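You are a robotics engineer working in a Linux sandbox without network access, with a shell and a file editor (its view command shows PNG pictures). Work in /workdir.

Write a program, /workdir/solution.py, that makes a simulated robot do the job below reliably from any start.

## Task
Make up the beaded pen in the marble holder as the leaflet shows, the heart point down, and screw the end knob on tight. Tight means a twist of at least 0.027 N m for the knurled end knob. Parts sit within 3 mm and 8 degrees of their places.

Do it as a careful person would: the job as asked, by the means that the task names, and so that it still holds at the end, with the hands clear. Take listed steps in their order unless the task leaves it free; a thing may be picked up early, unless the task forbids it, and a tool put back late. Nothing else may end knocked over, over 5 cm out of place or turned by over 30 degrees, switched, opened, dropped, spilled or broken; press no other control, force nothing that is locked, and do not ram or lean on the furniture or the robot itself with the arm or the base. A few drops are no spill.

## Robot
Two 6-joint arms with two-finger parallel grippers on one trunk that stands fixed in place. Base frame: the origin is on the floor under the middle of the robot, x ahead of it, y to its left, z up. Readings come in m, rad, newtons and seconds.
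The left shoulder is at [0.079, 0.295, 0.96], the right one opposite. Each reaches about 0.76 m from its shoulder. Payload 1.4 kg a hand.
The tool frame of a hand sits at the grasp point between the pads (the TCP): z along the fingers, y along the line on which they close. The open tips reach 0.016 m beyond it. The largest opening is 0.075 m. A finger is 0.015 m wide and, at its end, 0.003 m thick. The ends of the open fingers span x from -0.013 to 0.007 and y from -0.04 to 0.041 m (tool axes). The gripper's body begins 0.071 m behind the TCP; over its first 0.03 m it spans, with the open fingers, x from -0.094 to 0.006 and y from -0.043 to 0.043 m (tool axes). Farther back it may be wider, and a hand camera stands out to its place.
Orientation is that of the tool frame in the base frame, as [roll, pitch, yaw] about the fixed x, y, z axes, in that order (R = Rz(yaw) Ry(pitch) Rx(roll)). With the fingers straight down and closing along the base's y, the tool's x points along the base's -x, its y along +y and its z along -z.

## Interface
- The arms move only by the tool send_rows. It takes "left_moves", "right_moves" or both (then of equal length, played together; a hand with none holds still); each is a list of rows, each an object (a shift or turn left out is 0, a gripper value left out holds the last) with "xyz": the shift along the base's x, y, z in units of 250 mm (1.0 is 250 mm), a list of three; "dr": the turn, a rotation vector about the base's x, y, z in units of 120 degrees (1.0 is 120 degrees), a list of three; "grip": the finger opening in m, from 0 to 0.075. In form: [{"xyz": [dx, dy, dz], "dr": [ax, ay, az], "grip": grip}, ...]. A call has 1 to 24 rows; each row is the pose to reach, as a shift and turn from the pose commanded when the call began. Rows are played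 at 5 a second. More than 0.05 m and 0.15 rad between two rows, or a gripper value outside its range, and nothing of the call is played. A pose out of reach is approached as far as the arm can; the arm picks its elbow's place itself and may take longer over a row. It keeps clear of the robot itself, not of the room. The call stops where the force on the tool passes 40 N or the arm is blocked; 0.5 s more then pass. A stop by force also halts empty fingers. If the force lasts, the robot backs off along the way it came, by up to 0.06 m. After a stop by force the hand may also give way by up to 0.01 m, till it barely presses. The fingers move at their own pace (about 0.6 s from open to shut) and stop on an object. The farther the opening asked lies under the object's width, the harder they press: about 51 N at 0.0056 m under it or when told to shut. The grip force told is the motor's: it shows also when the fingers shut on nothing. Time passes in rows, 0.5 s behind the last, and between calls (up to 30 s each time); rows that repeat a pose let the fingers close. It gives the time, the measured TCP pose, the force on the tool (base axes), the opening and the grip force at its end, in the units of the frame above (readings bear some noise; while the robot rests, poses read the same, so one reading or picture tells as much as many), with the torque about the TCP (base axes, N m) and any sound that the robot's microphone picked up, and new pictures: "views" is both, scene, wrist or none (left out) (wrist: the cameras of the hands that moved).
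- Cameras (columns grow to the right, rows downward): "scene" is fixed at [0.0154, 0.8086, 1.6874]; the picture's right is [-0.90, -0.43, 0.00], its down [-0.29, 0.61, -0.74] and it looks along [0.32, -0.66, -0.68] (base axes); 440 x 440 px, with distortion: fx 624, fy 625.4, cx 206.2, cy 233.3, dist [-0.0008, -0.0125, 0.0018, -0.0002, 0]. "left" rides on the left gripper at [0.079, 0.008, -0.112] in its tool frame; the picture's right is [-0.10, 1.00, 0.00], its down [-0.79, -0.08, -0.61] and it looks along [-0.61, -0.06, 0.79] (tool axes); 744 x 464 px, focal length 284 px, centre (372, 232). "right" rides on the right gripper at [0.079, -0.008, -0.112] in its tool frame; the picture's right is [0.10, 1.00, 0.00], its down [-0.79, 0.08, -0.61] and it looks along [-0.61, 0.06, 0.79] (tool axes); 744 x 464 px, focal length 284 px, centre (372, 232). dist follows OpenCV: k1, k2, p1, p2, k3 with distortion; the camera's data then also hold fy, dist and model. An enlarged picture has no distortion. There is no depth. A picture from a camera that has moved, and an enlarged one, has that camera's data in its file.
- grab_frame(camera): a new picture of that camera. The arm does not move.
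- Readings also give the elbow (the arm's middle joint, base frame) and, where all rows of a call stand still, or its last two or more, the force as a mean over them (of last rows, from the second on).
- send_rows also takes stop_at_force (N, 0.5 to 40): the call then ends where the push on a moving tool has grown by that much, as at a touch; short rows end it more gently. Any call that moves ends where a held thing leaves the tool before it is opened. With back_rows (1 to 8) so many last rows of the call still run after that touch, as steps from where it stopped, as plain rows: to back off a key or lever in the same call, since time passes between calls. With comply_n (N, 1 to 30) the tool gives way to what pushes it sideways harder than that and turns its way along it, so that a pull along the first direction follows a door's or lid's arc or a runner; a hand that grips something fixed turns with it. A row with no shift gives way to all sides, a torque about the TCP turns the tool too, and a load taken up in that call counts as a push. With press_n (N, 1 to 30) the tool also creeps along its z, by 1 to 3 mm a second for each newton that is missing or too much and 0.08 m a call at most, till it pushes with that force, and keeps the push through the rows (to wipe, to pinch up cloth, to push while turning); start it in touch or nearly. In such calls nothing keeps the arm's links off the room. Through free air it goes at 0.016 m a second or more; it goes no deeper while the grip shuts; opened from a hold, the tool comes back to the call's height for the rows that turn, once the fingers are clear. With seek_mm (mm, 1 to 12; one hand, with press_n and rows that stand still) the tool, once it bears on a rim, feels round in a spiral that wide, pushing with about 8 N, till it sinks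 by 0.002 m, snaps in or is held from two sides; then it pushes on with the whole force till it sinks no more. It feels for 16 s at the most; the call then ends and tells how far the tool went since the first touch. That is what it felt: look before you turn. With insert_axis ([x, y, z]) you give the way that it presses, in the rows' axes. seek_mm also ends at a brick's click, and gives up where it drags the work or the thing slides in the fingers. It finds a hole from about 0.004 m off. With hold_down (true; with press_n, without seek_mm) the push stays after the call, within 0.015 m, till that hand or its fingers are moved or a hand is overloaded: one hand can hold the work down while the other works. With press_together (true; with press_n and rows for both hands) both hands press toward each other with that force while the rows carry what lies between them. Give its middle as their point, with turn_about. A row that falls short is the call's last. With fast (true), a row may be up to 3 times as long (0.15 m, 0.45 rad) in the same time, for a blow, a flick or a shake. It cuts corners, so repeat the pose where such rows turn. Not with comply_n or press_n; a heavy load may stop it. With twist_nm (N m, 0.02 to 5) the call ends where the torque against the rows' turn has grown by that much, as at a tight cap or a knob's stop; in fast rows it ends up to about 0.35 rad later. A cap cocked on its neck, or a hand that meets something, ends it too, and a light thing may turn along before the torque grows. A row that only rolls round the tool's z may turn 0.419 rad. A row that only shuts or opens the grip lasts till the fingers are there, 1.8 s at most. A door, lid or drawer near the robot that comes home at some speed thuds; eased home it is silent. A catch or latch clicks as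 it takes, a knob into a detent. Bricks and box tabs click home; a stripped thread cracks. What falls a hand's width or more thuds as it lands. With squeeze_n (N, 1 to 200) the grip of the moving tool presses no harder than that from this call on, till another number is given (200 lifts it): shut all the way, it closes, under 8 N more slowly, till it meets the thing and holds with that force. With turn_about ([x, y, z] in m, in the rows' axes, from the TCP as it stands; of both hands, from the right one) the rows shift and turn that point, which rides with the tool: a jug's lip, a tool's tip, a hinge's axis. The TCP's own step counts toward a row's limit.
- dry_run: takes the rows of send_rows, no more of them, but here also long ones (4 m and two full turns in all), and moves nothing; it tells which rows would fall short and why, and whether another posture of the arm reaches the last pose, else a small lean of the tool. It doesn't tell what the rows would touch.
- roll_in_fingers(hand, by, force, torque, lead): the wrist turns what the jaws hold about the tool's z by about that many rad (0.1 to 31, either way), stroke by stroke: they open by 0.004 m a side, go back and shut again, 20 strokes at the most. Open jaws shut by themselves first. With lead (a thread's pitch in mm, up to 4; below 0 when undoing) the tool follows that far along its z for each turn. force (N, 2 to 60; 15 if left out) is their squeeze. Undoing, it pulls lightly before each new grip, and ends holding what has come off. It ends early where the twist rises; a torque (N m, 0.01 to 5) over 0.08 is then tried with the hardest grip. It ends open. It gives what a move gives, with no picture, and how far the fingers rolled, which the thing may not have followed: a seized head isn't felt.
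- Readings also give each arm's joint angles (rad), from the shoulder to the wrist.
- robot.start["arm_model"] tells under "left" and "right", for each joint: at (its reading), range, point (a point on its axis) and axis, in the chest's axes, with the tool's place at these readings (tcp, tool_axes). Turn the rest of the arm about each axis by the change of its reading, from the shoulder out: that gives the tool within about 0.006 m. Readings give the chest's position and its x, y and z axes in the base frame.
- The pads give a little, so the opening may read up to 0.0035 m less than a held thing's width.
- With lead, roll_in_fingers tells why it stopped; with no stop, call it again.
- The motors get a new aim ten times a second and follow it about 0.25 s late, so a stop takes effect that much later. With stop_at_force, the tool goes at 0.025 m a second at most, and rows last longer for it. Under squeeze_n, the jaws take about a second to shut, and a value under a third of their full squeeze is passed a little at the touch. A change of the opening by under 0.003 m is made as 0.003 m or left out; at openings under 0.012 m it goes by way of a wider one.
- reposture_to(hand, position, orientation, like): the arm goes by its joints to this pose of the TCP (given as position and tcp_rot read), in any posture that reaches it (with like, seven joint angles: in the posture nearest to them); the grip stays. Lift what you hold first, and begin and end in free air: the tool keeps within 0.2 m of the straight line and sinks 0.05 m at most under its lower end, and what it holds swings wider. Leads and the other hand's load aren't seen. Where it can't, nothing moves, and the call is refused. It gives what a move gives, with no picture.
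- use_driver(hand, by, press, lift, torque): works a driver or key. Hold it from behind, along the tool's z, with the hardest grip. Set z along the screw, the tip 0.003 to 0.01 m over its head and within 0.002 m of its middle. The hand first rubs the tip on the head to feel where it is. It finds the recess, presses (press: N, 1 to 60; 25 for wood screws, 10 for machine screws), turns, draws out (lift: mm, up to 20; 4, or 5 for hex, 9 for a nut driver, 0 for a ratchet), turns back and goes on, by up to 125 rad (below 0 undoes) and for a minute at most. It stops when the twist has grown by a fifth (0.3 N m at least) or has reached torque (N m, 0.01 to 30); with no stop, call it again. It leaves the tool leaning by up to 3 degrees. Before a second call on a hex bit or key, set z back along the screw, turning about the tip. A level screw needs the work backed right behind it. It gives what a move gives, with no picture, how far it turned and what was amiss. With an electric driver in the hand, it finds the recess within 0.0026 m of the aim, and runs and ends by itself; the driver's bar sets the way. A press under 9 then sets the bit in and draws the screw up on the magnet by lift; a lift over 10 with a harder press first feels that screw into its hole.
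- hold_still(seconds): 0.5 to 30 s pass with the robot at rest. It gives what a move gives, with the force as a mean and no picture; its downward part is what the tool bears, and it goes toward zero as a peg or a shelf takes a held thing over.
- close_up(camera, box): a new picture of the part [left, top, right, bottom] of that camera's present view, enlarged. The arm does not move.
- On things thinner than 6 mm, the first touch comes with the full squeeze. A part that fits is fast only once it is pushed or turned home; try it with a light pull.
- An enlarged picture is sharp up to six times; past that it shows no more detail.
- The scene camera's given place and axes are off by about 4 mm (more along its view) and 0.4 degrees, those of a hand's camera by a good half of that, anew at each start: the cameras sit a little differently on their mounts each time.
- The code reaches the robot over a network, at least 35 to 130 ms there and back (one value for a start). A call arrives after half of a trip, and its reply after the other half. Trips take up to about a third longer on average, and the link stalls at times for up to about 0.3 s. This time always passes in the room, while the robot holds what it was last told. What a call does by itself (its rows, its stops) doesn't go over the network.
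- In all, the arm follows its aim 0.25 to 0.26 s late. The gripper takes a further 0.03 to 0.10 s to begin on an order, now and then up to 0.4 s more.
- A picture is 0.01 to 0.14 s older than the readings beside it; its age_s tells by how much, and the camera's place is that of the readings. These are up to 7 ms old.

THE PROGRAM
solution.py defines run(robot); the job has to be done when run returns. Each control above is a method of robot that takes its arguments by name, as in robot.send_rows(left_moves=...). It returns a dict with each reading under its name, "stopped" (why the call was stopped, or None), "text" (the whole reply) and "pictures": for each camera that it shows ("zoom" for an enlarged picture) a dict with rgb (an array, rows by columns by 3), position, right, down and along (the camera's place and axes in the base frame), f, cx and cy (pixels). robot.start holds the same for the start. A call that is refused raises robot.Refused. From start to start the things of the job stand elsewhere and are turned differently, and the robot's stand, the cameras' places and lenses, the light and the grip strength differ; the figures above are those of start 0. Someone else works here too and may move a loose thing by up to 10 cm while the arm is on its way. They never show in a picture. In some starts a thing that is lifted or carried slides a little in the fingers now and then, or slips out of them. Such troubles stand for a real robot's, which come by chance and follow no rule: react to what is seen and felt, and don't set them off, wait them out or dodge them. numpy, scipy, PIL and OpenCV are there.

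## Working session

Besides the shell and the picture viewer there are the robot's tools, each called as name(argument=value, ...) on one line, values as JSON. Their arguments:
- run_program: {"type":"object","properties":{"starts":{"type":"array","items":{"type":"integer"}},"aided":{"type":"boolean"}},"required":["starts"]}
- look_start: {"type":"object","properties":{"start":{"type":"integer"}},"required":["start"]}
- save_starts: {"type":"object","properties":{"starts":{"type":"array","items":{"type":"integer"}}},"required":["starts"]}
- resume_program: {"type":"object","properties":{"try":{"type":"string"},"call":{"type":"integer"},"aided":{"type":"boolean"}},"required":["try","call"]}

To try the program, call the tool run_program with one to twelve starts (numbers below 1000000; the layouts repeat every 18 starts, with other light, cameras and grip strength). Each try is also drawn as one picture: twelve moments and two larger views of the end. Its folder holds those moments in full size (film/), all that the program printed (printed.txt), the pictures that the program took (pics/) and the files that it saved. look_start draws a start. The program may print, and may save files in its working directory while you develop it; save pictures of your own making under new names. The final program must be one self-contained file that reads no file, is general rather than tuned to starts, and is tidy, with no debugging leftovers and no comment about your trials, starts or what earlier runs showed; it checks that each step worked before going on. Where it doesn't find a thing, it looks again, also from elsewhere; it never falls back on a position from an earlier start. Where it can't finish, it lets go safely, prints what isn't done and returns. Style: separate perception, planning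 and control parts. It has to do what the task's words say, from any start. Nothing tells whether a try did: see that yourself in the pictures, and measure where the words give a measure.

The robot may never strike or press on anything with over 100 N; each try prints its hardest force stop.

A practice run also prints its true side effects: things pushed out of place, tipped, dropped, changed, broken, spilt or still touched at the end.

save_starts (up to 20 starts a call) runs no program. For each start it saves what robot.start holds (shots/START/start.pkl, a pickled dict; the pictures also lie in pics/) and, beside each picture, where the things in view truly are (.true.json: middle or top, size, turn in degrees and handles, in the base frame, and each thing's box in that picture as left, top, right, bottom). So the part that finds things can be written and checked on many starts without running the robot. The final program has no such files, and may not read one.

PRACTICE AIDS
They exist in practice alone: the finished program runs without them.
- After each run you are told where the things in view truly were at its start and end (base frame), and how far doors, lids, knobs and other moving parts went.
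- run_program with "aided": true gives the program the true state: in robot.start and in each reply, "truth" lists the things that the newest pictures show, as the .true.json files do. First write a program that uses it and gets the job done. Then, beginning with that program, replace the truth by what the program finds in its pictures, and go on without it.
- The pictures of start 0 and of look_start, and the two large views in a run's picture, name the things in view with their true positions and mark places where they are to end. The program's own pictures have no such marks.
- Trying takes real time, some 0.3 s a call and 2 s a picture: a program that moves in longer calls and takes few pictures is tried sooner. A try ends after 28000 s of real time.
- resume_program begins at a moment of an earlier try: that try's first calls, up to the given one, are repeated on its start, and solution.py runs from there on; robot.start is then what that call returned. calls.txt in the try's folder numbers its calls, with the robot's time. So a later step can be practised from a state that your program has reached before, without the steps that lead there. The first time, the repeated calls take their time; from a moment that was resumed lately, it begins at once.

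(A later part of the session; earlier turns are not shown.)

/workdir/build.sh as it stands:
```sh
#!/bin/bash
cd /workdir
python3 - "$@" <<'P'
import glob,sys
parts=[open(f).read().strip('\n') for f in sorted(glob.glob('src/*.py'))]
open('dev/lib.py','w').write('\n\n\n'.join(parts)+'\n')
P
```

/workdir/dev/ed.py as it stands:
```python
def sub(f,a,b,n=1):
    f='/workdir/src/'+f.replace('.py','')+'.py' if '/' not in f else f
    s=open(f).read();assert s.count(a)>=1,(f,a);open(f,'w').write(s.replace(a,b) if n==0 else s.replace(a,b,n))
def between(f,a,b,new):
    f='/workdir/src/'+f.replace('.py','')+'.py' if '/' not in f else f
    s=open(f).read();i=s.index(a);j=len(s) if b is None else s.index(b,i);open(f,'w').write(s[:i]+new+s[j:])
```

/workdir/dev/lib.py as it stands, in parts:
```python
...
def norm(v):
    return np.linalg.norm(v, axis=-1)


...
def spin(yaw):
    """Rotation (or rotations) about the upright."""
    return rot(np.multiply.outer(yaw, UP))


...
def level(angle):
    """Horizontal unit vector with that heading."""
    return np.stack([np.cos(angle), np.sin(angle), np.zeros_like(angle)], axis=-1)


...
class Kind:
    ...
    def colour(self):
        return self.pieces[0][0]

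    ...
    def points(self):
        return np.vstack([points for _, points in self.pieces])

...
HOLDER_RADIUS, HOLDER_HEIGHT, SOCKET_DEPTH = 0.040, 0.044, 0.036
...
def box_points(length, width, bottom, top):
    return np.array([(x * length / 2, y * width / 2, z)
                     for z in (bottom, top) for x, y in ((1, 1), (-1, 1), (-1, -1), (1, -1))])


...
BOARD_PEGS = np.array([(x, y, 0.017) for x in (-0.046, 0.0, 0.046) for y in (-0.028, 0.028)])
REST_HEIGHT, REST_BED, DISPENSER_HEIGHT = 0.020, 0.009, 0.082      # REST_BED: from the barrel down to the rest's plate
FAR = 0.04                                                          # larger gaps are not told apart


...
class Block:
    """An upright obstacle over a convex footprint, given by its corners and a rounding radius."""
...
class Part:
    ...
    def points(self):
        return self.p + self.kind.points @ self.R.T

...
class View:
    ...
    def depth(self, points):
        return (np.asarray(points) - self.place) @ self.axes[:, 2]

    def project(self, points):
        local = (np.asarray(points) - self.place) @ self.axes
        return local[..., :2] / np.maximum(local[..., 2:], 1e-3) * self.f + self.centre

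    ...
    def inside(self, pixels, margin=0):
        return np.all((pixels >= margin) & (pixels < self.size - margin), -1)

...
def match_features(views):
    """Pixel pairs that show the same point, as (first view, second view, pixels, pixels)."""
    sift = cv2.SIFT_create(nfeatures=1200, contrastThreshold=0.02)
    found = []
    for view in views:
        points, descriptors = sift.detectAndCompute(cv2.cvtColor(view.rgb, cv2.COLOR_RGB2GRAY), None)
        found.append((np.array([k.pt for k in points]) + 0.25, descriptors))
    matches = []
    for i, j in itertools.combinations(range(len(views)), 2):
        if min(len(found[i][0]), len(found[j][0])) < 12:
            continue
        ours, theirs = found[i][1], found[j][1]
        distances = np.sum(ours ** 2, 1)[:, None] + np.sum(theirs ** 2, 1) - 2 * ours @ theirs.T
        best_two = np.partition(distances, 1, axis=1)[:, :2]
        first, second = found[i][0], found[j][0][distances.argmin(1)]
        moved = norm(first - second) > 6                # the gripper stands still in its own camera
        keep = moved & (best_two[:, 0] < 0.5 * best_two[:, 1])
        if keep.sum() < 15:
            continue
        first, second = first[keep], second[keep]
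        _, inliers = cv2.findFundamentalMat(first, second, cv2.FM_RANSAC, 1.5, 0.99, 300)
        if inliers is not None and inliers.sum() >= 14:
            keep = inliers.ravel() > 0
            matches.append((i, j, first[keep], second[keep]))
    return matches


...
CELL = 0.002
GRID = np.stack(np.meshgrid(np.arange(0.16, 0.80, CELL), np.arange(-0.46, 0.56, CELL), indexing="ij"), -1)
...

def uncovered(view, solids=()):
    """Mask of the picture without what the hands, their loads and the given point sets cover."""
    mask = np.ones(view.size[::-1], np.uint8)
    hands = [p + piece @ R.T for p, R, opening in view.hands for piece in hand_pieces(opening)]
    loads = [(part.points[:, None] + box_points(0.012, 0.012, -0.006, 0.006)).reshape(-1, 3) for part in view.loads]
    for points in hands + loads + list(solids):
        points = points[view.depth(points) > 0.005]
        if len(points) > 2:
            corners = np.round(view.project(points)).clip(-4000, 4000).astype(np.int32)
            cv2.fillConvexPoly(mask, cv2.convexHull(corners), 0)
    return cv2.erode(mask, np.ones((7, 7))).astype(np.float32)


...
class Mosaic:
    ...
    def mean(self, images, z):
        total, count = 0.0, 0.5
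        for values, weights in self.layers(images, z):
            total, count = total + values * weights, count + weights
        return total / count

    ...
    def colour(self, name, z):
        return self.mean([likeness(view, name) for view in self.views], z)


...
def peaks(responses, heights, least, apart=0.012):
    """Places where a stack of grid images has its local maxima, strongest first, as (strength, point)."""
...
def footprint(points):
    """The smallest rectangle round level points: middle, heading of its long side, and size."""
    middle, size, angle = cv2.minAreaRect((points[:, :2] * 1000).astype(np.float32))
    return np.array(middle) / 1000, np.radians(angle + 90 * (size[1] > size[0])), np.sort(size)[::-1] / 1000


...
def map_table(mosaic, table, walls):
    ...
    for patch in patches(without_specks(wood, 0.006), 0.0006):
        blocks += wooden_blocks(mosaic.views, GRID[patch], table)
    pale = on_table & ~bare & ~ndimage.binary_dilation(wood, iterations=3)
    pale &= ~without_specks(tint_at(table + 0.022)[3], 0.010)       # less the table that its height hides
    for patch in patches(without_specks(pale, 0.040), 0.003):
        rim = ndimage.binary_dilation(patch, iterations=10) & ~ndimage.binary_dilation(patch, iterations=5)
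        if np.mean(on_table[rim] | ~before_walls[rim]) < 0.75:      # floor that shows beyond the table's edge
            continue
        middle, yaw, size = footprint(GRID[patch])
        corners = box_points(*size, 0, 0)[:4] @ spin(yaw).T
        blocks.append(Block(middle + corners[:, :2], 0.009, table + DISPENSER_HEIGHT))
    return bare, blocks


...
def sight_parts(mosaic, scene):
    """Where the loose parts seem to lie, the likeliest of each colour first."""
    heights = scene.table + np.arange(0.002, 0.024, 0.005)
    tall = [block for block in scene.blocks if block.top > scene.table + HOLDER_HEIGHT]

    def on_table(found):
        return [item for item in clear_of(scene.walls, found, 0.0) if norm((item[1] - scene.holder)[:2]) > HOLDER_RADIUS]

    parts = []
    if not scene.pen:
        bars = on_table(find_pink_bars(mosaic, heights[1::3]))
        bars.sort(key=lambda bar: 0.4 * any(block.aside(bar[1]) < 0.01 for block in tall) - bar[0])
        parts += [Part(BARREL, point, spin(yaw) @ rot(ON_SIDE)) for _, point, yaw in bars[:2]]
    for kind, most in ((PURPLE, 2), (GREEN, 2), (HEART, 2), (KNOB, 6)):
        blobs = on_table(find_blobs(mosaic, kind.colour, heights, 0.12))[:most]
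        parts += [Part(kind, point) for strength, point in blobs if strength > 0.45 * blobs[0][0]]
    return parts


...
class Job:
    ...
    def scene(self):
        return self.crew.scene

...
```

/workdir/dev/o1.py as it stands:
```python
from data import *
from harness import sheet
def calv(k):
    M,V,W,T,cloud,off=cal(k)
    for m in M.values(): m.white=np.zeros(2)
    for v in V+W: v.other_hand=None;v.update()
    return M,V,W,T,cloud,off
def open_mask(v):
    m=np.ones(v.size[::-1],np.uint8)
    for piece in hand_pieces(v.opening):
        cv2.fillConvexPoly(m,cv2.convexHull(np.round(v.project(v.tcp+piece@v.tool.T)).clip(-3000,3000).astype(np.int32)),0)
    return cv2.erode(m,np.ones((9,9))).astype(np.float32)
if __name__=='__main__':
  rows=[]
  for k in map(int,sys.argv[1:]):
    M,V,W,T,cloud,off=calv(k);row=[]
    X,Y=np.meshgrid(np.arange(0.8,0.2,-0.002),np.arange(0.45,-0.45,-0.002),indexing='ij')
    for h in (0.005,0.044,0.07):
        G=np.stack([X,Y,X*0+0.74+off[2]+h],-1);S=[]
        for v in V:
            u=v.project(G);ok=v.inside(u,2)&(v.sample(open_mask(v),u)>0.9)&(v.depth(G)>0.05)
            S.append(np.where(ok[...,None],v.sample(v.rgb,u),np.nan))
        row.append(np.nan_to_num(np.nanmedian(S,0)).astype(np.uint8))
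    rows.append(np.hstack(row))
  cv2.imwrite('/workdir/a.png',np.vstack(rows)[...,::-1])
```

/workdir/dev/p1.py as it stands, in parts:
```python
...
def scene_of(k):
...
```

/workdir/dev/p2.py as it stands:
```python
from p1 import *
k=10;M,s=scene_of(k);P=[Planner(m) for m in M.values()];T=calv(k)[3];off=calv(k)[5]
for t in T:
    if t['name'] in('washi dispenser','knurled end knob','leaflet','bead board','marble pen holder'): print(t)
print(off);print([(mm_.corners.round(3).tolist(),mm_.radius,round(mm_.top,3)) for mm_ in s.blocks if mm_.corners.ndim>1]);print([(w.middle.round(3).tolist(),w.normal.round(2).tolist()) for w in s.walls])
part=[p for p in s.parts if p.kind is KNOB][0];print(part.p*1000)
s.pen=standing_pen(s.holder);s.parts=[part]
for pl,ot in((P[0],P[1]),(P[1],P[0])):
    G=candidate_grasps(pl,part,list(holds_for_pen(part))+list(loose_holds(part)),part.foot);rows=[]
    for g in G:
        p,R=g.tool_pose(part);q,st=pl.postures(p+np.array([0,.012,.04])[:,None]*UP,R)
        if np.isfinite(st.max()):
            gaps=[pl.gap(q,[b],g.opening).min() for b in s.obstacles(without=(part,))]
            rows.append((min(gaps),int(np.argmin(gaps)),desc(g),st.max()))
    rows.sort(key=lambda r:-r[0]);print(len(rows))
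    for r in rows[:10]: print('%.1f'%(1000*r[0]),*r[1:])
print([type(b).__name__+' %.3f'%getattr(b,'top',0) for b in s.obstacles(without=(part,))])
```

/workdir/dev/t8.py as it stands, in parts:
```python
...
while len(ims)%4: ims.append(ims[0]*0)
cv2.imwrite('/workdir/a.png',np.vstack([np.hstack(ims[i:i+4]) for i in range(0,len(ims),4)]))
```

```bash
cd /workdir; cat src/50_control.py src/55_crew.py
```

```text
# =============================================================================
# Control
# =============================================================================

ROW_SHIFT, ROW_TURN, ROWS_PER_CALL = 0.25, np.radians(120), 24
LEAST_GRIP = 0.8                # N; with less, there is nothing between the fingers
SHOULDER, WRIST = 1, [3, 4]     # the joint that lifts the whole arm, and the two that bend the wrist


class JointLag:
    """Running estimate of how far each joint trails its aim: a droop, and friction against the motion."""

    def __init__(self):
        self.state = np.column_stack([np.zeros(6), np.array([3.0, 10.0, 8.0, 4.5, 5.5, 6.0]) * 1e-3])
        self.doubt = np.array([np.diag([0.005, 0.3 * friction]) ** 2 for friction in self.friction])

    @property
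    def droop(self):
        return self.state[:, 0]

    @property
    def friction(self):
        return self.state[:, 1]

    def learn(self, directions, lags, travel):
        """One Kalman step from a move through free air."""
        self.doubt += np.diag([0.0007 + 0.012 * min(travel, 0.6), 0.0002 + 0.003 * min(travel, 0.6)]) ** 2
        for j in np.flatnonzero(directions):
            slope = np.array([1.0, directions[j]])
            gain = self.doubt[j] @ slope / (slope @ self.doubt[j] @ slope + 0.001 ** 2)
            self.state[j] += gain * np.clip(lags[j] - slope @ self.state[j], -0.015, 0.015)
            self.doubt[j] -= np.outer(gain, slope @ self.doubt[j])
        self.state[:] = np.clip(self.state, [-0.04, 0.001], [0.04, 0.025])


class Arm:
    """Moves one arm to true poses, making up for the friction and the play in its joints."""

    PLAY = np.array([2.5, 0.5, 0.0, 0.5, 1.8, 0.7]) * 1e-3      # rad by which a link trails its motor

    def __init__(self, robot, side):
        self.robot, self.side = robot, side
        self.model = ArmModel(robot.start, side)
        self.planner = Planner(self.model)
        self.joints = self.model.chain.rest.copy()
        self.read(robot.start)
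        self.aim = self.motors.copy()
        self.lag = JointLag()
        self.partner = self.load = None

    def read(self, reply):
        """Take in the readings; the tool's pose refines the coarsely given joint angles."""
        q = np.array(reply[self.side + "_joint angles"])[MOVING_JOINTS]
        p, R, jacobian = self.model.chain.jacobian(q)
        turned = Rotation.from_euler("xyz", reply[self.side + "_tcp_rot"]).as_matrix()
        slopes = np.vstack([np.eye(6), 6 * jacobian[:3], jacobian[3:]])
        misses = np.r_[np.zeros(6), 6 * (reply[self.side + "_position"] - p), rotvec(turned @ R.T)]
        self.motors = q + np.linalg.lstsq(slopes, misses, rcond=None)[0]
        self.joints = np.clip(self.joints, self.motors - self.PLAY, self.motors + self.PLAY)
        self.opening, self.grip_force = reply[self.side + "_grip_width"], reply[self.side + "_gripper_force"]

    @property
    def pose(self):
        return self.model.pose(self.joints)

    def rows_for(self, aims):
        """Rows that lead the commanded pose through the joint aims."""
        from_p, from_R = self.model.chain.pose(self.aim)
        return [{"xyz": ((p - from_p) / ROW_SHIFT).tolist(), "dr": (rotvec(R @ from_R.T) / ROW_TURN).tolist()}
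                for p, R in zip(*self.model.chain.pose(aims))]

    def subdivided(self, aims):
        """The aims, with more in between where a row would be too long."""
        path = np.vstack([self.aim, aims])
        p, R = self.model.chain.pose(path)
        counts = np.maximum(norm(np.diff(p, axis=0)) / 0.043, norm(rotvec(R[1:] @ np.swapaxes(R[:-1], 1, 2))) / 0.135)
        return np.vstack([np.linspace(a, b, 2 + int(count))[1:] for a, b, count in zip(path, path[1:], counts)])

    def send(self, aims, grips=(), **options):
        """Play joint aims and finger openings, one a row. Tells whether the twist that was asked for ended the move."""
        aims = self.subdivided(aims)
        for first in range(0, len(aims), ROWS_PER_CALL):
            batch = aims[first:first + ROWS_PER_CALL]
            rows = self.rows_for(batch)
            for row, grip in zip(rows, grips[first:]):
                row["grip"] = float(grip)
            reply = self.robot.send_rows(**{self.side + "_moves": rows}, **options)
            self.read(reply)
            self.partner.read(reply)
            fell_short = "out of reach" in reply["text"]
            self.aim = self.motors + fell_short * self.lag.droop if reply["stopped"] or fell_short else batch[-1]
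            if self.load and (self.opening < 0.5 * self.load.width or self.grip_force < LEAST_GRIP):
                kind, self.load = self.load.kind, None
                raise Setback(f"the {kind.name} has slipped out of the fingers")
            if "torque grew" in (reply["stopped"] or ""):
                return True
            if reply["stopped"] or fell_short:
                raise Setback(f"the {self.side} arm did not get through: {reply['stopped'] or 'out of reach'}")
        return False

    def follow(self, path, free=True, **options):
        """Run through joint vectors, leading each joint by its friction, and come to rest gently and without strain.

        A move through free air also teaches how much the arm droops here.
        """
        lead, aims, at = np.zeros(6), [self.aim], self.joints
        for q in path:
            moving = np.abs(q - at) > 0.0008
            lead, at = np.where(moving, np.sign(q - at), lead), np.where(moving, q, at)
            aims.append(np.where(lead, q + self.lag.droop + lead * (self.lag.friction + self.PLAY), self.aim))
        last, before = aims[-1], self.motors
        creep = last - np.outer(0.6 ** np.arange(6), np.clip(last - aims[-2], -0.012, 0.012)) * 0.6
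        twisted = self.send([*aims[1:-1], *creep, last, last - 0.7 * lead * self.lag.friction], **options)
        if free:
            self.lag.learn(lead, last - self.motors, np.abs(self.motors - before).max())
        return twisted

    def slopes(self, point, joints=None):
        """How each joint shifts a point that rides with the tool."""
        _, _, points, axes = self.model.forward(self.joints if joints is None else joints)
        return np.cross(axes, point - points)

    def raised(self, joints, by):
        """The posture with the tool higher by that much, through the shoulder alone."""
        return joints + np.eye(6)[SHOULDER] * by / self.slopes(self.model.pose(joints)[0], joints)[SHOULDER, 2]

    def landing(self, point, target):
        """By how much a point of the tool would miss the target if the shoulder sank, and a wrist that would mend it."""
        slopes, joints = self.slopes(point), self.joints.copy()
        miss = norm(point + slopes[SHOULDER] * (target - point)[2] / slopes[SHOULDER, 2] - target)
        joints[WRIST] += np.linalg.solve(slopes[WRIST + [SHOULDER]].T, target - point)[:2]
        return miss, joints

    def dip(self, by):
        """Lower the tool slowly by the shoulder alone, so that the other joints' friction plays no part."""
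        self.follow(np.linspace(self.joints, self.raised(self.joints, -by), 2 + int(abs(by) / 0.002))[1:], free=False)

    def swing_to(self, target):
        """Run the joints straight to a posture, easing in and out."""
        p, R = self.model.pose(np.linspace(self.joints, target, 12))
        length = norm(np.diff(p, axis=0)).max() * 11
        angle = norm(rotvec(R[1:] @ np.swapaxes(R[:-1], 1, 2))).max() * 11
        count = int(np.ceil(max(length / 0.035, angle / 0.11, 1e-3)))
        shares = np.r_[0.4, np.ones(count - 1), 0.45, 0.15] if count > 2 else np.ones(count)
        self.follow(self.joints + (np.cumsum(shares) / shares.sum())[:, None] * (target - self.joints))

    def move(self, p, R, step=0.02, pivot=(0, 0, 0), **options):
        """Carry the tool to a pose, with the pivot (a point in its frame) going straight."""
        at, turned = self.pose
        start, end, swing = at + turned @ pivot, p + R @ pivot, rotvec(R @ turned.T)
        count = int(np.ceil(max(norm(end - start) / step, norm(swing) / 0.1, 1e-3)))
        shares = np.arange(1, count + 1)[:, None] / count
        turns = rot(shares * swing) @ turned
        path, reached = self.model.joints_for(start + shares * (end - start) - turns @ pivot, turns, self.joints)
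        if not reached.all():
            raise Setback(f"the {self.side} arm cannot reach there")
        return self.follow(path, **options)

    def settle(self, p, R, tolerance=0.0007, tries=4):
        """Go to a pose through free air, and correct what it is missed by."""
        for _ in range(tries):
            at, turned = self.pose
            if norm(at - p) < tolerance and norm(rotvec(turned @ R.T)) < 0.015:
                break
            self.move(p, R)

    def shift(self, by, **options):
        p, R = self.pose
        self.move(p + by, R, **options)

    def open(self, opening):
        """Set the fingers apart, which lets go of any load."""
        self.load = None
        if abs(opening - self.opening) > 0.002:
            self.send([self.aim] * 4, [min(opening, FULL_OPENING)])

    def shut(self, squeeze):
        """Close the fingers till they rest on something or on each other."""
        self.send([self.aim] * 7, [0.0], squeeze_n=squeeze)
        for _ in range(4):
            before = self.opening
            self.send([self.aim] * 2)
            if before - self.opening < 0.0004:
                break

    def pinch(self, opening):
        """Close the fingers to an opening in small steps, which is gentler on a soft part than shutting them."""
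        for step in np.arange(opening, self.opening - 0.002, 0.0031)[::-1]:
            with contextlib.suppress(Setback):      # a part that bounces between the fingers is reported as lost
                self.send([self.aim] * 2, [step], squeeze_n=200)
        self.send([self.aim] * 3, [opening])

    def view(self, picture=None):
        view = View(self.model, self.joints, self.opening, picture, (*self.partner.pose, self.partner.opening))
        view.loads = [arm.load.part(*arm.pose) for arm in (self, self.partner) if arm.load]
        return view

    def look(self):
        """A whole picture of the hand's camera."""
        return self.view(self.robot.grab_frame(camera=self.side)["pictures"][self.side])

    def zoom(self, points, margin=0.0):
        """An enlarged picture that takes in the given points, with a margin in metres around them."""
        whole = self.view()
        points = np.atleast_2d(points)
        pixels = whole.project(points)
        extent = np.ptp(pixels, axis=0) + 2 * margin * whole.f / max(whole.depth(points).min(), 0.05)
        size = whole.size * np.clip(np.max(extent / whole.size), 1 / 6, 1)
        corner = np.clip((pixels.min(0) + pixels.max(0) - size) / 2, 0, whole.size - size)
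        box = np.round(np.r_[corner, corner + size]).astype(int).tolist()
        return self.view(self.robot.close_up(camera=self.side, box=box)["pictures"]["zoom"])
class Crew:
    """Both arms, as they move and look about among the things on the table."""

    ABOVE_ALL = 0.86        # a floor to keep to while the table is unknown
    ABOVE_PEN = 0.985       # the lowest survey height once the pen may stand anywhere

    def __init__(self, robot):
        self.arms = left, right = Arm(robot, "left"), Arm(robot, "right")
        left.partner, right.partner = right, left
        self.scene = self.walls = None
        self.surveys = 0
        self.random = np.random.default_rng(0)

    @property
    def planners(self):
        return [arm.planner for arm in self.arms]

    def things(self):
        known = self.scene.obstacles() + [ground(self.scene.table)] if self.scene else [ground(self.ABOVE_ALL)]
        return known + SURROUNDINGS

    def obstacles(self, arm):
        other = arm.partner
        return self.things() + [other.planner.as_obstacle(other.joints, other.opening, other.load)]

    def try_travel(self, arm, goal):
        """Bring an arm to a posture, round all that is in the way. Tells whether there was a route."""
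        route = arm.planner.route(arm.joints, goal, self.obstacles(arm), arm.opening, arm.load)
        for joints in route or ():
            arm.swing_to(joints)
        return route is not None

    def travel(self, arm, p, R):
        goal, reached = arm.model.joints_for(p, R)
        if not (reached and self.try_travel(arm, goal)):
            raise Setback(f"the {arm.side} arm finds no way to its work")

    def park(self, arm):
        if np.abs(arm.joints - arm.planner.parked).max() > 0.05 and not self.try_travel(arm, arm.planner.parked):
            raise Setback(f"the {arm.side} arm finds no way back")

    def rise(self, arm):
        """Lift a hand straight up till it and its load are clear of everything, or as far as it reaches."""
        p, R = arm.pose
        heights = np.arange(0.0, 0.17, 0.01)
        joints, reached = arm.model.joints_for(p + heights[:, None] * UP, R, arm.joints)
        done = (arm.planner.gap(joints, self.things(), arm.opening, arm.load) > 0.01) | ~np.r_[reached[1:], False]
        if not done[0]:
            arm.shift(heights[done.argmax()] * UP, step=0.012, free=False)

    def withdraw(self):
        """Take both hands out of the work, the nearer to its parking place first."""
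        for arm in self.arms:
            if not arm.load and arm.opening < 0.02:
                arm.open(arm.opening + 0.010)
            self.rise(arm)
        for arm in sorted(self.arms, key=lambda arm: norm(arm.joints - arm.planner.parked)):
            self.park(arm)

    def survey(self, with_pen):
        """Map the table afresh; the first pictures also calibrate the arms. Later surveys look from other places."""
        views, self.surveys = [], self.surveys + 1
        for arm in self.arms:
            if not arm.load:
                arm.open(FULL_OPENING)
            stray, fingers = self.random.uniform(-1, 1) * (self.surveys > 1), []
            for joints in arm.planner.survey_postures(self.ABOVE_PEN if with_pen else 0.0, stray):
                if self.try_travel(arm, joints):
                    views.append(arm.look())
                    if self.walls is None and len(fingers) < 5:
                        fingers.append(arm.zoom(arm.pose[0] + fingertips(arm.opening) @ arm.pose[1].T, 0.012))
            if fingers:
                mend_mount(arm.model, fingers)
            self.park(arm)
        if self.walls is None:
            self.calibrate(views)
        earlier = self.scene
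        self.scene = read_scene(views, self.walls, earlier and earlier.table, with_pen)
        self.scene.soundings = earlier.soundings if earlier else []

    def calibrate(self, views):
        matches = match_features(views)
        if len(matches) < 8 or calibrate([arm.model for arm in self.arms], views, matches) > 1.0:
            raise Setback("the pictures do not fit together")
        self.walls = find_leaflets(triangulate_features(views, matches))
        for arm in self.arms:
            arm.planner = Planner(arm.model)

    def inspect(self, points, margin, subject=None):
        """Enlarged pictures of a place from two sides, by one arm."""
        target = np.mean(np.atleast_2d(points), 0)
        screens = self.scene.obstacles(without=self.scene.parts + [subject])
        for arm in sorted(self.arms, key=lambda arm: norm(arm.planner.base - target) + 0.2 * bool(arm.load)):
            self.park(arm.partner)
            views = []
            while len(views) < 2:
                options = arm.planner.viewpoints(target, arm.joints, [view.place for view in views],
                                                 self.obstacles(arm), screens, arm.opening, arm.load)
                if self.surveys > 1:
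                    options = list(self.random.permutation(options[:10]))
                if not any(self.try_travel(arm, joints) for joints in options[:6]):
                    break
                views.append(arm.zoom(points, margin))
            else:
                return views
        raise Setback("no camera can get a close look")

    def watch_posts(self, worker, target, lowest):
        """Set the idle hand's camera to watch from the side, at one place after another.

        lowest is the deepest pose that the worker will take.
        """
        watcher = worker.partner
        sweep = np.array([worker.joints, worker.model.joints_for(*lowest, worker.joints)[0]])
        busy = worker.planner.as_obstacle(sweep, worker.opening, worker.load)
        screens = self.scene.obstacles(without=self.scene.parts + [self.scene.pen])
        view = View(worker.model, sweep.mean(0), worker.opening)
        options = watcher.planner.watchpoints(target, worker.load.part(view.tcp, view.tool), view, watcher.joints,
                                              self.things() + [busy], screens)
        return (joints for joints in options[:5] if self.try_travel(watcher, joints))
```

```bash
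cd /workdir/dev; export OMP_NUM_THREADS=1; cat > e1.py <<'E'
from ed import *
sub('17_obstacles','''REST_HEIGHT, REST_BED, DISPENSER_HEIGHT = 0.020, 0.009, 0.082      # REST_BED: from the barrel down to the rest's plate
FAR = 0.04                                                          # larger gaps are not told apart
''','''REST_HEIGHT, REST_BED = 0.020, 0.009        # REST_BED: from the barrel down to the pen rest's plate
FAR = 0.04                                  # larger gaps are not told apart

# The tape dispenser about its middle, with its pink blade toward -x: corners, margin and height of each piece.
DISPENSER_SIDE, DISPENSER_HEIGHT = 0.107, 0.082
DISPENSER_BLADE = np.linspace([-0.044, -0.028, 0], [-0.044, 0.024, 0], 14)
DISPENSER = ((box_points(0.105, 0.110, 0, 0)[:4], 0.004, 0.019), (DISPENSER_BLADE[[0, -1]], 0.013, 0.036),
             (box_points(0.045, 0.024, 0, 0)[:4] + [0.017, 0.039, 0], 0.009, DISPENSER_HEIGHT))
''')
sub('32_survey','''        middle, yaw, size = footprint(GRID[patch])
        corners = box_points(*size, 0, 0)[:4] @ spin(yaw).T
        blocks.append(Block(middle + corners[:, :2], 0.009, table + DISPENSER_HEIGHT))
    return bare, blocks
''','''        blocks += pale_blocks(mosaic, GRID[patch], table)
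    return bare, blocks


def pale_blocks(mosaic, points, table):
    """The pieces of the tape dispenser if the patch has its size and its blade, else a block as high as all of it."""
    middle, yaw, size = footprint(points)
    if np.abs(size - DISPENSER_SIDE).max() < 0.014:
        pink = ndimage.maximum_filter(mosaic.colour("pink", table + 0.024), 7)
        turns = spin(yaw + np.arange(4) * np.pi / 2)
        blades = [np.mean(pink[cell_of(middle + (DISPENSER_BLADE @ R.T)[:, :2])]) for R in turns]
        if max(blades) > 0.1 + 2 * sorted(blades)[-2]:
            R = turns[np.argmax(blades)]
            return [Block(middle + (corners @ R.T)[:, :2], margin, table + top) for corners, margin, top in DISPENSER]
    return [Block(middle + (box_points(*size, 0, 0)[:4] @ spin(yaw).T)[:, :2], 0.009, table + DISPENSER_HEIGHT)]
''')
sub('32_survey','''def uncovered(view''','''def cell_of(points):
    """Index of the grid's cell at each place."""
    cells = np.round((points[..., :2] - GRID[0, 0]) / CELL).astype(int).clip(0, np.array(GRID.shape[:2]) - 1)
    return cells[..., 0], cells[..., 1]


def uncovered(view''')
sub('32_survey','''    found = []
    for strength, point in peaks(best, heights, 0.12, apart=0.04):
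        cell = np.round((point[:2] - GRID[0, 0]) / CELL).astype(int)
        found.append((strength, point, turned[np.argmin(np.abs(heights - point[2]))][tuple(cell)]))
    return found
''','''    return [(strength, point, turned[np.argmin(np.abs(heights - point[2]))][cell_of(point)])
            for strength, point in peaks(best, heights, 0.12, apart=0.04)]
''')
sub('32_survey','block.top > scene.table + HOLDER_HEIGHT]','block.top > scene.table + REST_HEIGHT + 0.01]')
E
PYTHONPATH=. python3 e1.py; cd ..; ./build.sh; rm cache/scene*.pkl; cat > dev/p3.py <<'E'
from p1 import *
up=lambda im:np.rot90(im,2).copy()
tiles=[]
for k in range(18):
    M,V,W,T,cloud,off=calv(k);M,s=scene_of(k)
    d=[t for t in T if t['name']=='washi dispenser'][0]
    B=[b for b in s.blocks if b.radius>0.003]
    print(k,d['centre'],d['yaw'],[(np.round(1000*b.corners.mean(0)).astype(int).tolist(),round(b.top-s.table,3)) for b in B],flush=True)
    c=np.array(d['centre'])+off;c[2]=s.table+0.03;ims=[]
    for v in V:
        u=v.project(c)
        if v.inside(u,40) and v.depth(c)>0.1:
            h=0.10*v.f/v.depth(c);z=330/(2*h);Mx=np.array([[z,0,165-z*(u[0]-.5)],[0,z,165-z*(u[1]-.5)]])
            im=cv2.warpAffine(v.rgb[...,::-1],Mx,(330,330),flags=cv2.INTER_CUBIC)
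            for b in B:
                if norm(b.corners.mean(0)-c[:2])>0.1: continue
                P=(b.corners[:,None]+b.radius*np.array([level(a)[:2] for a in np.arange(0,6.28,0.4)])).reshape(-1,2)
                P=cv2.convexHull(P.astype(np.float32))[:,0]
                q=np.round((v.project(np.c_[P,np.full(len(P),b.top)])-.5)@Mx[:,:2].T+Mx[:,2]).astype(np.int32)
                cv2.polylines(im,[q],True,(255,0,0),1,cv2.LINE_AA)
            ims.append((norm((v.place-c)[:2]),up(im)))
    im=sorted(ims,key=lambda t:t[0])[0][1];cv2.putText(im,str(k),(5,25),0,0.8,(0,0,255),2);tiles.append(im)
cv2.imwrite('/workdir/a.png',np.vstack([np.hstack(tiles[i:i+6]) for i in range(0,18,6)]))
E
cd dev; time python3 p3.py
```

```text
0 [0.487, -0.27, 0.78] -90.0 [([487, -268], np.float64(0.019)), ([443, -270], np.float64(0.036)), ([504, -229], np.float64(0.082))]
1 [0.487, -0.22, 0.78] -90.0 [([485, -215], np.float64(0.019)), ([441, -217], np.float64(0.036)), ([502, -176], np.float64(0.082))]
2 [0.537, -0.27, 0.78] -90.0 [([528, -274], np.float64(0.019)), ([484, -276], np.float64(0.036)), ([545, -235], np.float64(0.082))]
3 [0.487, -0.22, 0.78] -90.0 [([484, -218], np.float64(0.019)), ([440, -220], np.float64(0.036)), ([501, -179], np.float64(0.082)), ([710, 283], np.float64(0.082))]
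4 [0.487, -0.32, 0.78] -90.0 [([498, -317], np.float64(0.019)), ([454, -319], np.float64(0.036)), ([515, -278], np.float64(0.082))]
5 [0.537, -0.17, 0.78] -90.0 [([539, -172], np.float64(0.019)), ([495, -174], np.float64(0.036)), ([556, -133], np.float64(0.082))]
6 [0.488, -0.22, 0.78] -90.0 [([476, -212], np.float64(0.019)), ([432, -214], np.float64(0.036)), ([493, -173], np.float64(0.082))]
7 [0.487, -0.32, 0.78] -90.0 [([502, -328], np.float64(0.019)), ([458, -330], np.float64(0.036)), ([519, -289], np.float64(0.082))]
8 [0.487, -0.12, 0.78] -90.0 [([488, -117], np.float64(0.019)), ([444, -119], np.float64(0.036)), ([505, -78], np.float64(0.082))]
9 [0.712, -0.164, 0.78] -45.0 [([227, 284], np.float64(0.082)), ([705, -153], np.float64(0.019)), ([675, -185], np.float64(0.036)), ([689, -113], np.float64(0.082))]
10 [0.438, -0.27, 0.78] -90.0 [([440, -272], np.float64(0.019)), ([396, -274], np.float64(0.036)), ([457, -233], np.float64(0.082)), ([738, 279], np.float64(0.082))]
11 [0.487, -0.32, 0.78] -90.0 [([485, -332], np.float64(0.019)), ([441, -334], np.float64(0.036)), ([502, -293], np.float64(0.082))]
12 [0.538, -0.27, 0.78] -90.0 [([537, -270], np.float64(0.019)), ([493, -272], np.float64(0.036)), ([554, -231], np.float64(0.082)), ([718, 259], np.float64(0.082))]
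13 [0.437, -0.32, 0.78] -90.0 [([439, -328], np.float64(0.019)), ([395, -330], np.float64(0.036)), ([456, -289], np.float64(0.082))]
14 [0.487, -0.12, 0.78] -90.0 [([480, -119], np.float64(0.019)), ([436, -121], np.float64(0.036)), ([497, -80], np.float64(0.082))]
15 [0.487, -0.27, 0.78] -90.0 [([487, -269], np.float64(0.019)), ([443, -271], np.float64(0.036)), ([504, -230], np.float64(0.082)), ([727, 258], np.float64(0.082))]
16 [0.487, -0.22, 0.78] -90.0 [([490, -221], np.float64(0.019)), ([446, -224], np.float64(0.036)), ([505, -181], np.float64(0.082))]
17 [0.387, -0.27, 0.78] -90.0 [([372, -271], np.float64(0.019)), ([328, -273], np.float64(0.036)), ([389, -232], np.float64(0.082)), ([593, 447], np.float64(0.082))]
real	2m53.374s
user	3m17.090s
sys	0m27.453s
```

View /workdir/a.png

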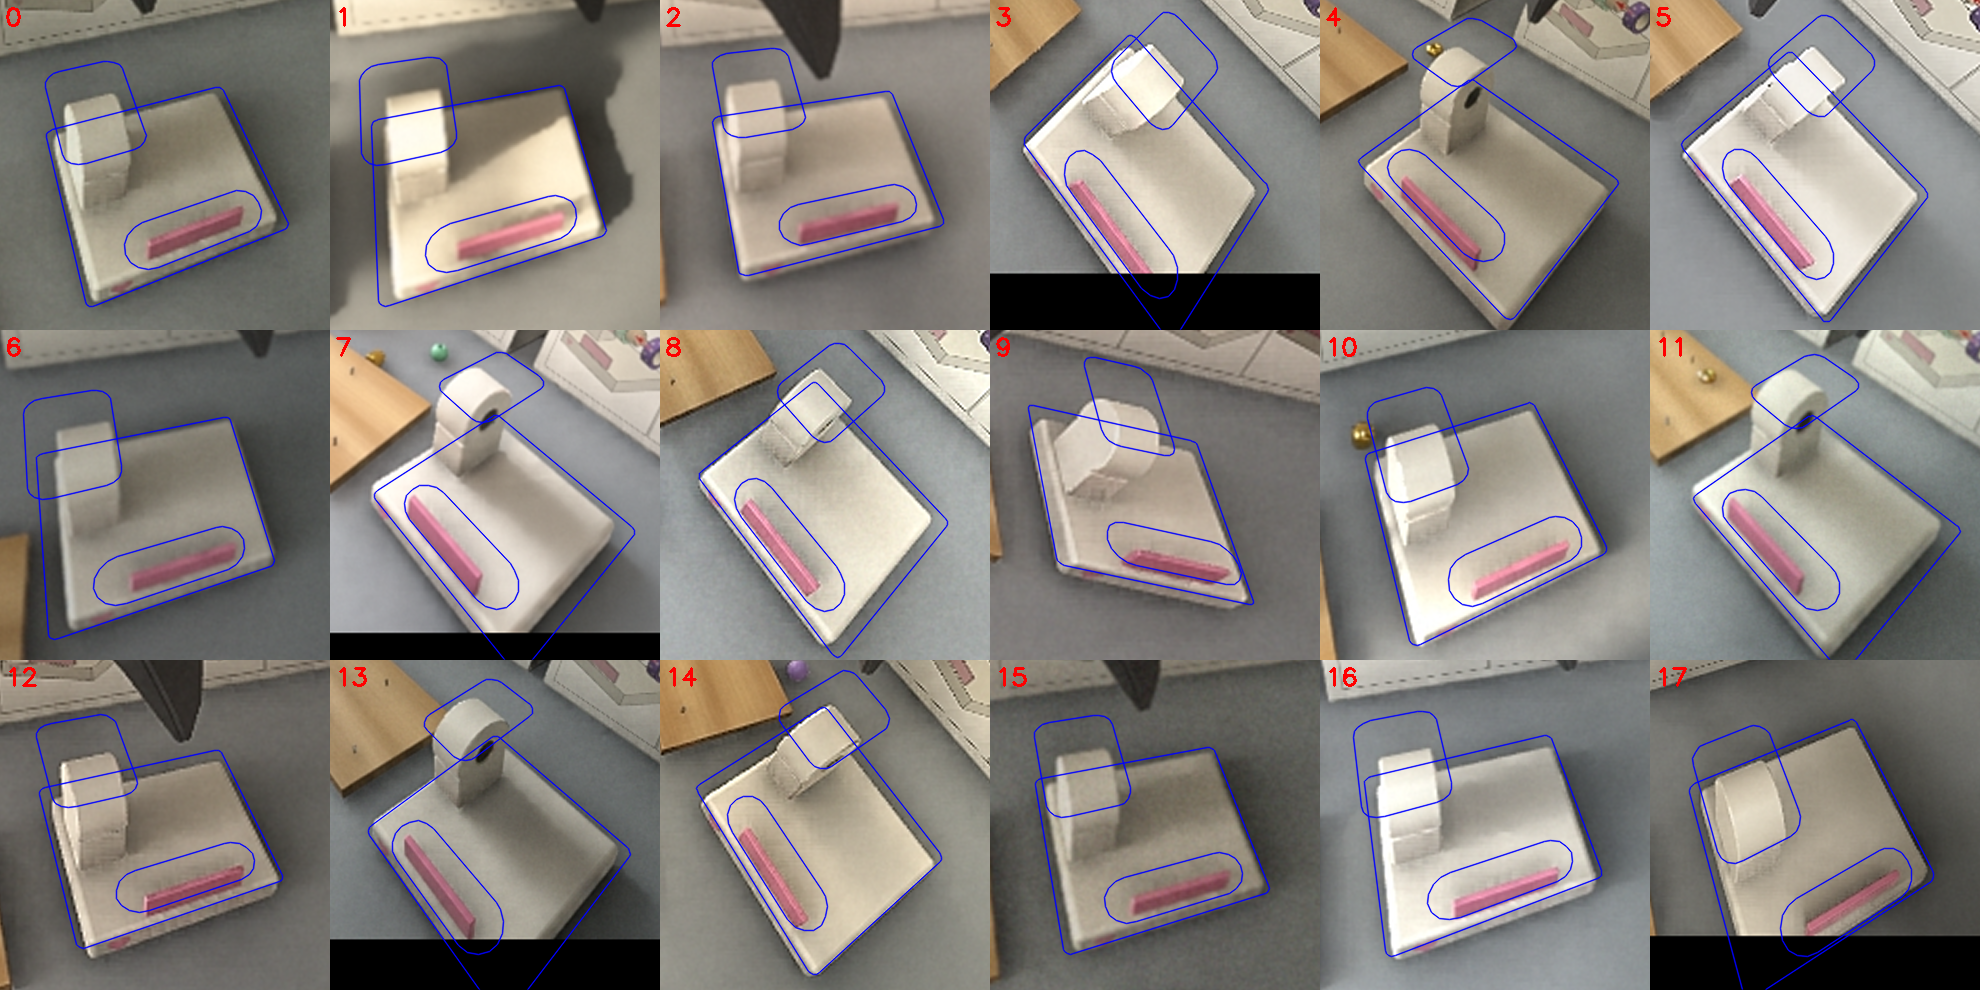

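```bash
cd /workdir/dev; export OMP_NUM_THREADS=1; python3 p2.py; python3 p1.py 7 9 10 12 13 14 15 16 17
```

```text
{'name': 'marble pen holder', 'centre': [0.32, 0.159, 0.762], 'size': [0.08, 0.08, 0.044], 'yaw': -162.0, 'tilt': 0, 'foot_top_z': [0.74, 0.784]}
{'name': 'knurled end knob', 'centre': [0.517, -0.214, 0.748], 'size': [0.014, 0.014, 0.016], 'yaw': 79.0, 'tilt': 0, 'foot_top_z': [0.74, 0.756]}
{'name': 'bead board', 'centre': [0.435, -0.11, 0.748], 'size': [0.136, 0.1, 0.017], 'yaw': -90.0, 'tilt': 0, 'foot_top_z': [0.74, 0.757]}
{'name': 'washi dispenser', 'centre': [0.438, -0.27, 0.78], 'size': [0.11, 0.105, 0.08], 'yaw': -90.0, 'tilt': 0, 'foot_top_z': [0.74, 0.82]}
{'name': 'leaflet', 'centre': [0.654, 0.04, 0.883], 'size': [0.42, 0.145, 0.287], 'yaw': -90.0, 'tilt': 0, 'foot_top_z': [0.74, 1.027]}
{'name': 'leaflet', 'centre': [0.654, -0.4, 0.883], 'size': [0.42, 0.145, 0.287], 'yaw': -90.0, 'tilt': 0, 'foot_top_z': [0.74, 1.027]}
[ 0. -0. -0.]
[([[0.387, -0.044, 0.746], [0.387, -0.18, 0.746], [0.487, -0.18, 0.746], [0.487, -0.044, 0.746]], 0.0, np.float64(0.746)), ([[0.385, 0.284], [0.421, 0.212], [0.452, 0.227], [0.416, 0.299]], 0.0, np.float64(0.755)), ([[0.492, -0.217], [0.388, -0.217], [0.388, -0.327], [0.492, -0.327]], 0.004, np.float64(0.754)), ([[0.396, -0.3], [0.396, -0.248]], 0.013, np.float64(0.771)), ([[0.48, -0.221], [0.434, -0.221], [0.434, -0.245], [0.48, -0.245]], 0.009, np.float64(0.817)), ([[0.696, 0.25], [0.78, 0.25], [0.78, 0.308], [0.696, 0.308]], 0.009, np.float64(0.817))]
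[([0.635, -0.164, 0.881], [-0.93, 0.01, 0.36])]
[ 518.2 -215.1  743. ]
22
-7.7 11 l yaw -75 tilt 50 lean  0 hold 50 w14.0 o20 gz12.6 c0.70 0.7505632818318329
-10.6 11 l yaw -75 tilt 50 lean  0 hold 50 w14.0 o26 gz12.6 c0.45 0.7505632818318329
-12.1 11 l yaw -59 tilt 46 lean  0 hold 46 w13.8 o20 gz12.5 c0.42 0.5478747354077694
-12.8 11 l yaw -59 tilt 50 lean  0 hold 50 w14.0 o26 gz12.6 c0.42 0.12197414685337071
-12.8 11 l yaw -59 tilt 50 lean  0 hold 50 w14.0 o20 gz12.6 c0.67 0.12197414685337071
-13.5 11 l yaw -59 tilt 46 lean  0 hold 46 w13.8 o26 gz12.5 c0.17 0.5478747354077694
-15.7 11 l yaw -45 tilt 50 lean  0 hold 50 w14.0 o20 gz12.6 c0.64 0.08015805181101474
-17.6 11 l yaw -45 tilt 46 lean  0 hold 46 w13.8 o20 gz12.5 c0.39 0.4177292094513361
-17.8 11 l yaw -45 tilt 50 lean  0 hold 50 w14.0 o26 gz12.6 c0.39 0.08015805181101474
-18.8 1 l yaw -45 tilt 55 lean  0 hold 55 w14.0 o26 gz12.8 c0.50 0.0
574
4.2 0 r yaw   0 tilt  9 lean  0 hold  9 w14.0 o20 gz10.8 c0.48 0.0
4.2 0 r yaw   0 tilt  9 lean  0 hold  9 w14.0 o26 gz10.8 c0.23 0.0
2.8 11 r yaw  15 tilt 15 lean  0 hold 15 w14.0 o26 gz10.9 c0.17 0.0
2.8 11 r yaw  15 tilt 15 lean  0 hold 15 w14.0 o20 gz10.9 c0.42 0.0
2.8 11 r yaw  14 tilt 15 lean  0 hold 15 w13.8 o26 gz10.9 c0.13 0.0
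2.8 11 r yaw  14 tilt 15 lean  0 hold 15 w13.8 o20 gz10.9 c0.38 0.0
2.5 11 r yaw  75 tilt -9 lean  0 hold -9 w14.0 o20 gz10.8 c1.02 0.6996552997096512
1.4 9 r yaw  75 tilt -9 lean  0 hold -9 w14.0 o26 gz10.8 c0.77 0.6996552997096512
1.1 11 r yaw  89 tilt-19 lean  0 hold-19 w14.0 o20 gz11.0 c1.38 0.3178777238372698
0.1 11 r yaw  89 tilt-19 lean  0 hold-19 w14.0 o26 gz11.0 c1.13 0.3178777238372698
['Wall 0.000', 'Block 0.746', 'Block 0.753', 'Block 0.753', 'Block 0.753', 'Block 0.753', 'Block 0.753', 'Block 0.753', 'Block 0.755', 'Block 0.754', 'Block 0.771', 'Block 0.817', 'Block 0.817', 'Block 0.779', 'Block 0.917']
--- 7
  pen barrel   l yaw -54 tilt-19 lean 29 hold 70 w10.0 o22 gz-0.6 c0.93 | goal yaw -39 c0.46 0.1s
  end knob     r yaw  12 tilt 14 lean  0 hold 27 w16.0 o28 gz11.2 c1.32 | STAGE [399. -19. 750.] 1.3s
--- 9
  pen barrel   l yaw -47 tilt-24 lean  0 hold 65 w11.5 o24 gz-3.1 c0.25 | goal yaw -39 c0.20 0.1s
   there is no way to take the purple bead
--- 10
  pen barrel   l yaw -67 tilt-29 lean  0 hold 59 w11.5 o24 gz-5.5 c0.86 | goal yaw-102 c0.68 0.1s
  end knob     r yaw  14 tilt 15 lean  0 hold 15 w13.8 o26 gz10.9 c0.85 | STAGE [419.  40. 754.] 3.1s
--- 12
  pen barrel   l yaw -62 tilt-24 lean 29 hold 65 w10.0 o22 gz-2.1 c1.23 | goal yaw -47 c0.54 0.1s
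--- 13
  pen barrel   l yaw -91 tilt-29 lean  0 hold 59 w11.5 o24 gz-5.5 c0.45 | goal yaw -33 c0.25 0.1s
--- 14
  pen barrel   l yaw -91 tilt-29 lean  0 hold 59 w11.5 o24 gz-5.5 c0.77 | goal yaw -65 c0.48 0.1s
  purple bead  l yaw -46 tilt 46 lean  0 hold114 w16.0 o22 gz11.0 c1.12 | STAGE [394.  38. 749.] 2.5s
--- 15
  pen barrel   l yaw -96 tilt-29 lean  0 hold 59 w11.5 o24 gz-5.5 c0.53 | goal yaw  11 c0.25 0.1s
--- 16
  pen barrel   l yaw -63 tilt-24 lean  0 hold 65 w11.5 o24 gz-3.1 c0.34 | goal yaw -29 c0.16 0.1s
--- 17
  pen barrel   r yaw  78 tilt 40 lean  0 hold-49 w11.5 o24 gz-9.9 c0.14 | STAGE [412.  65. 750.] 1.6s
```

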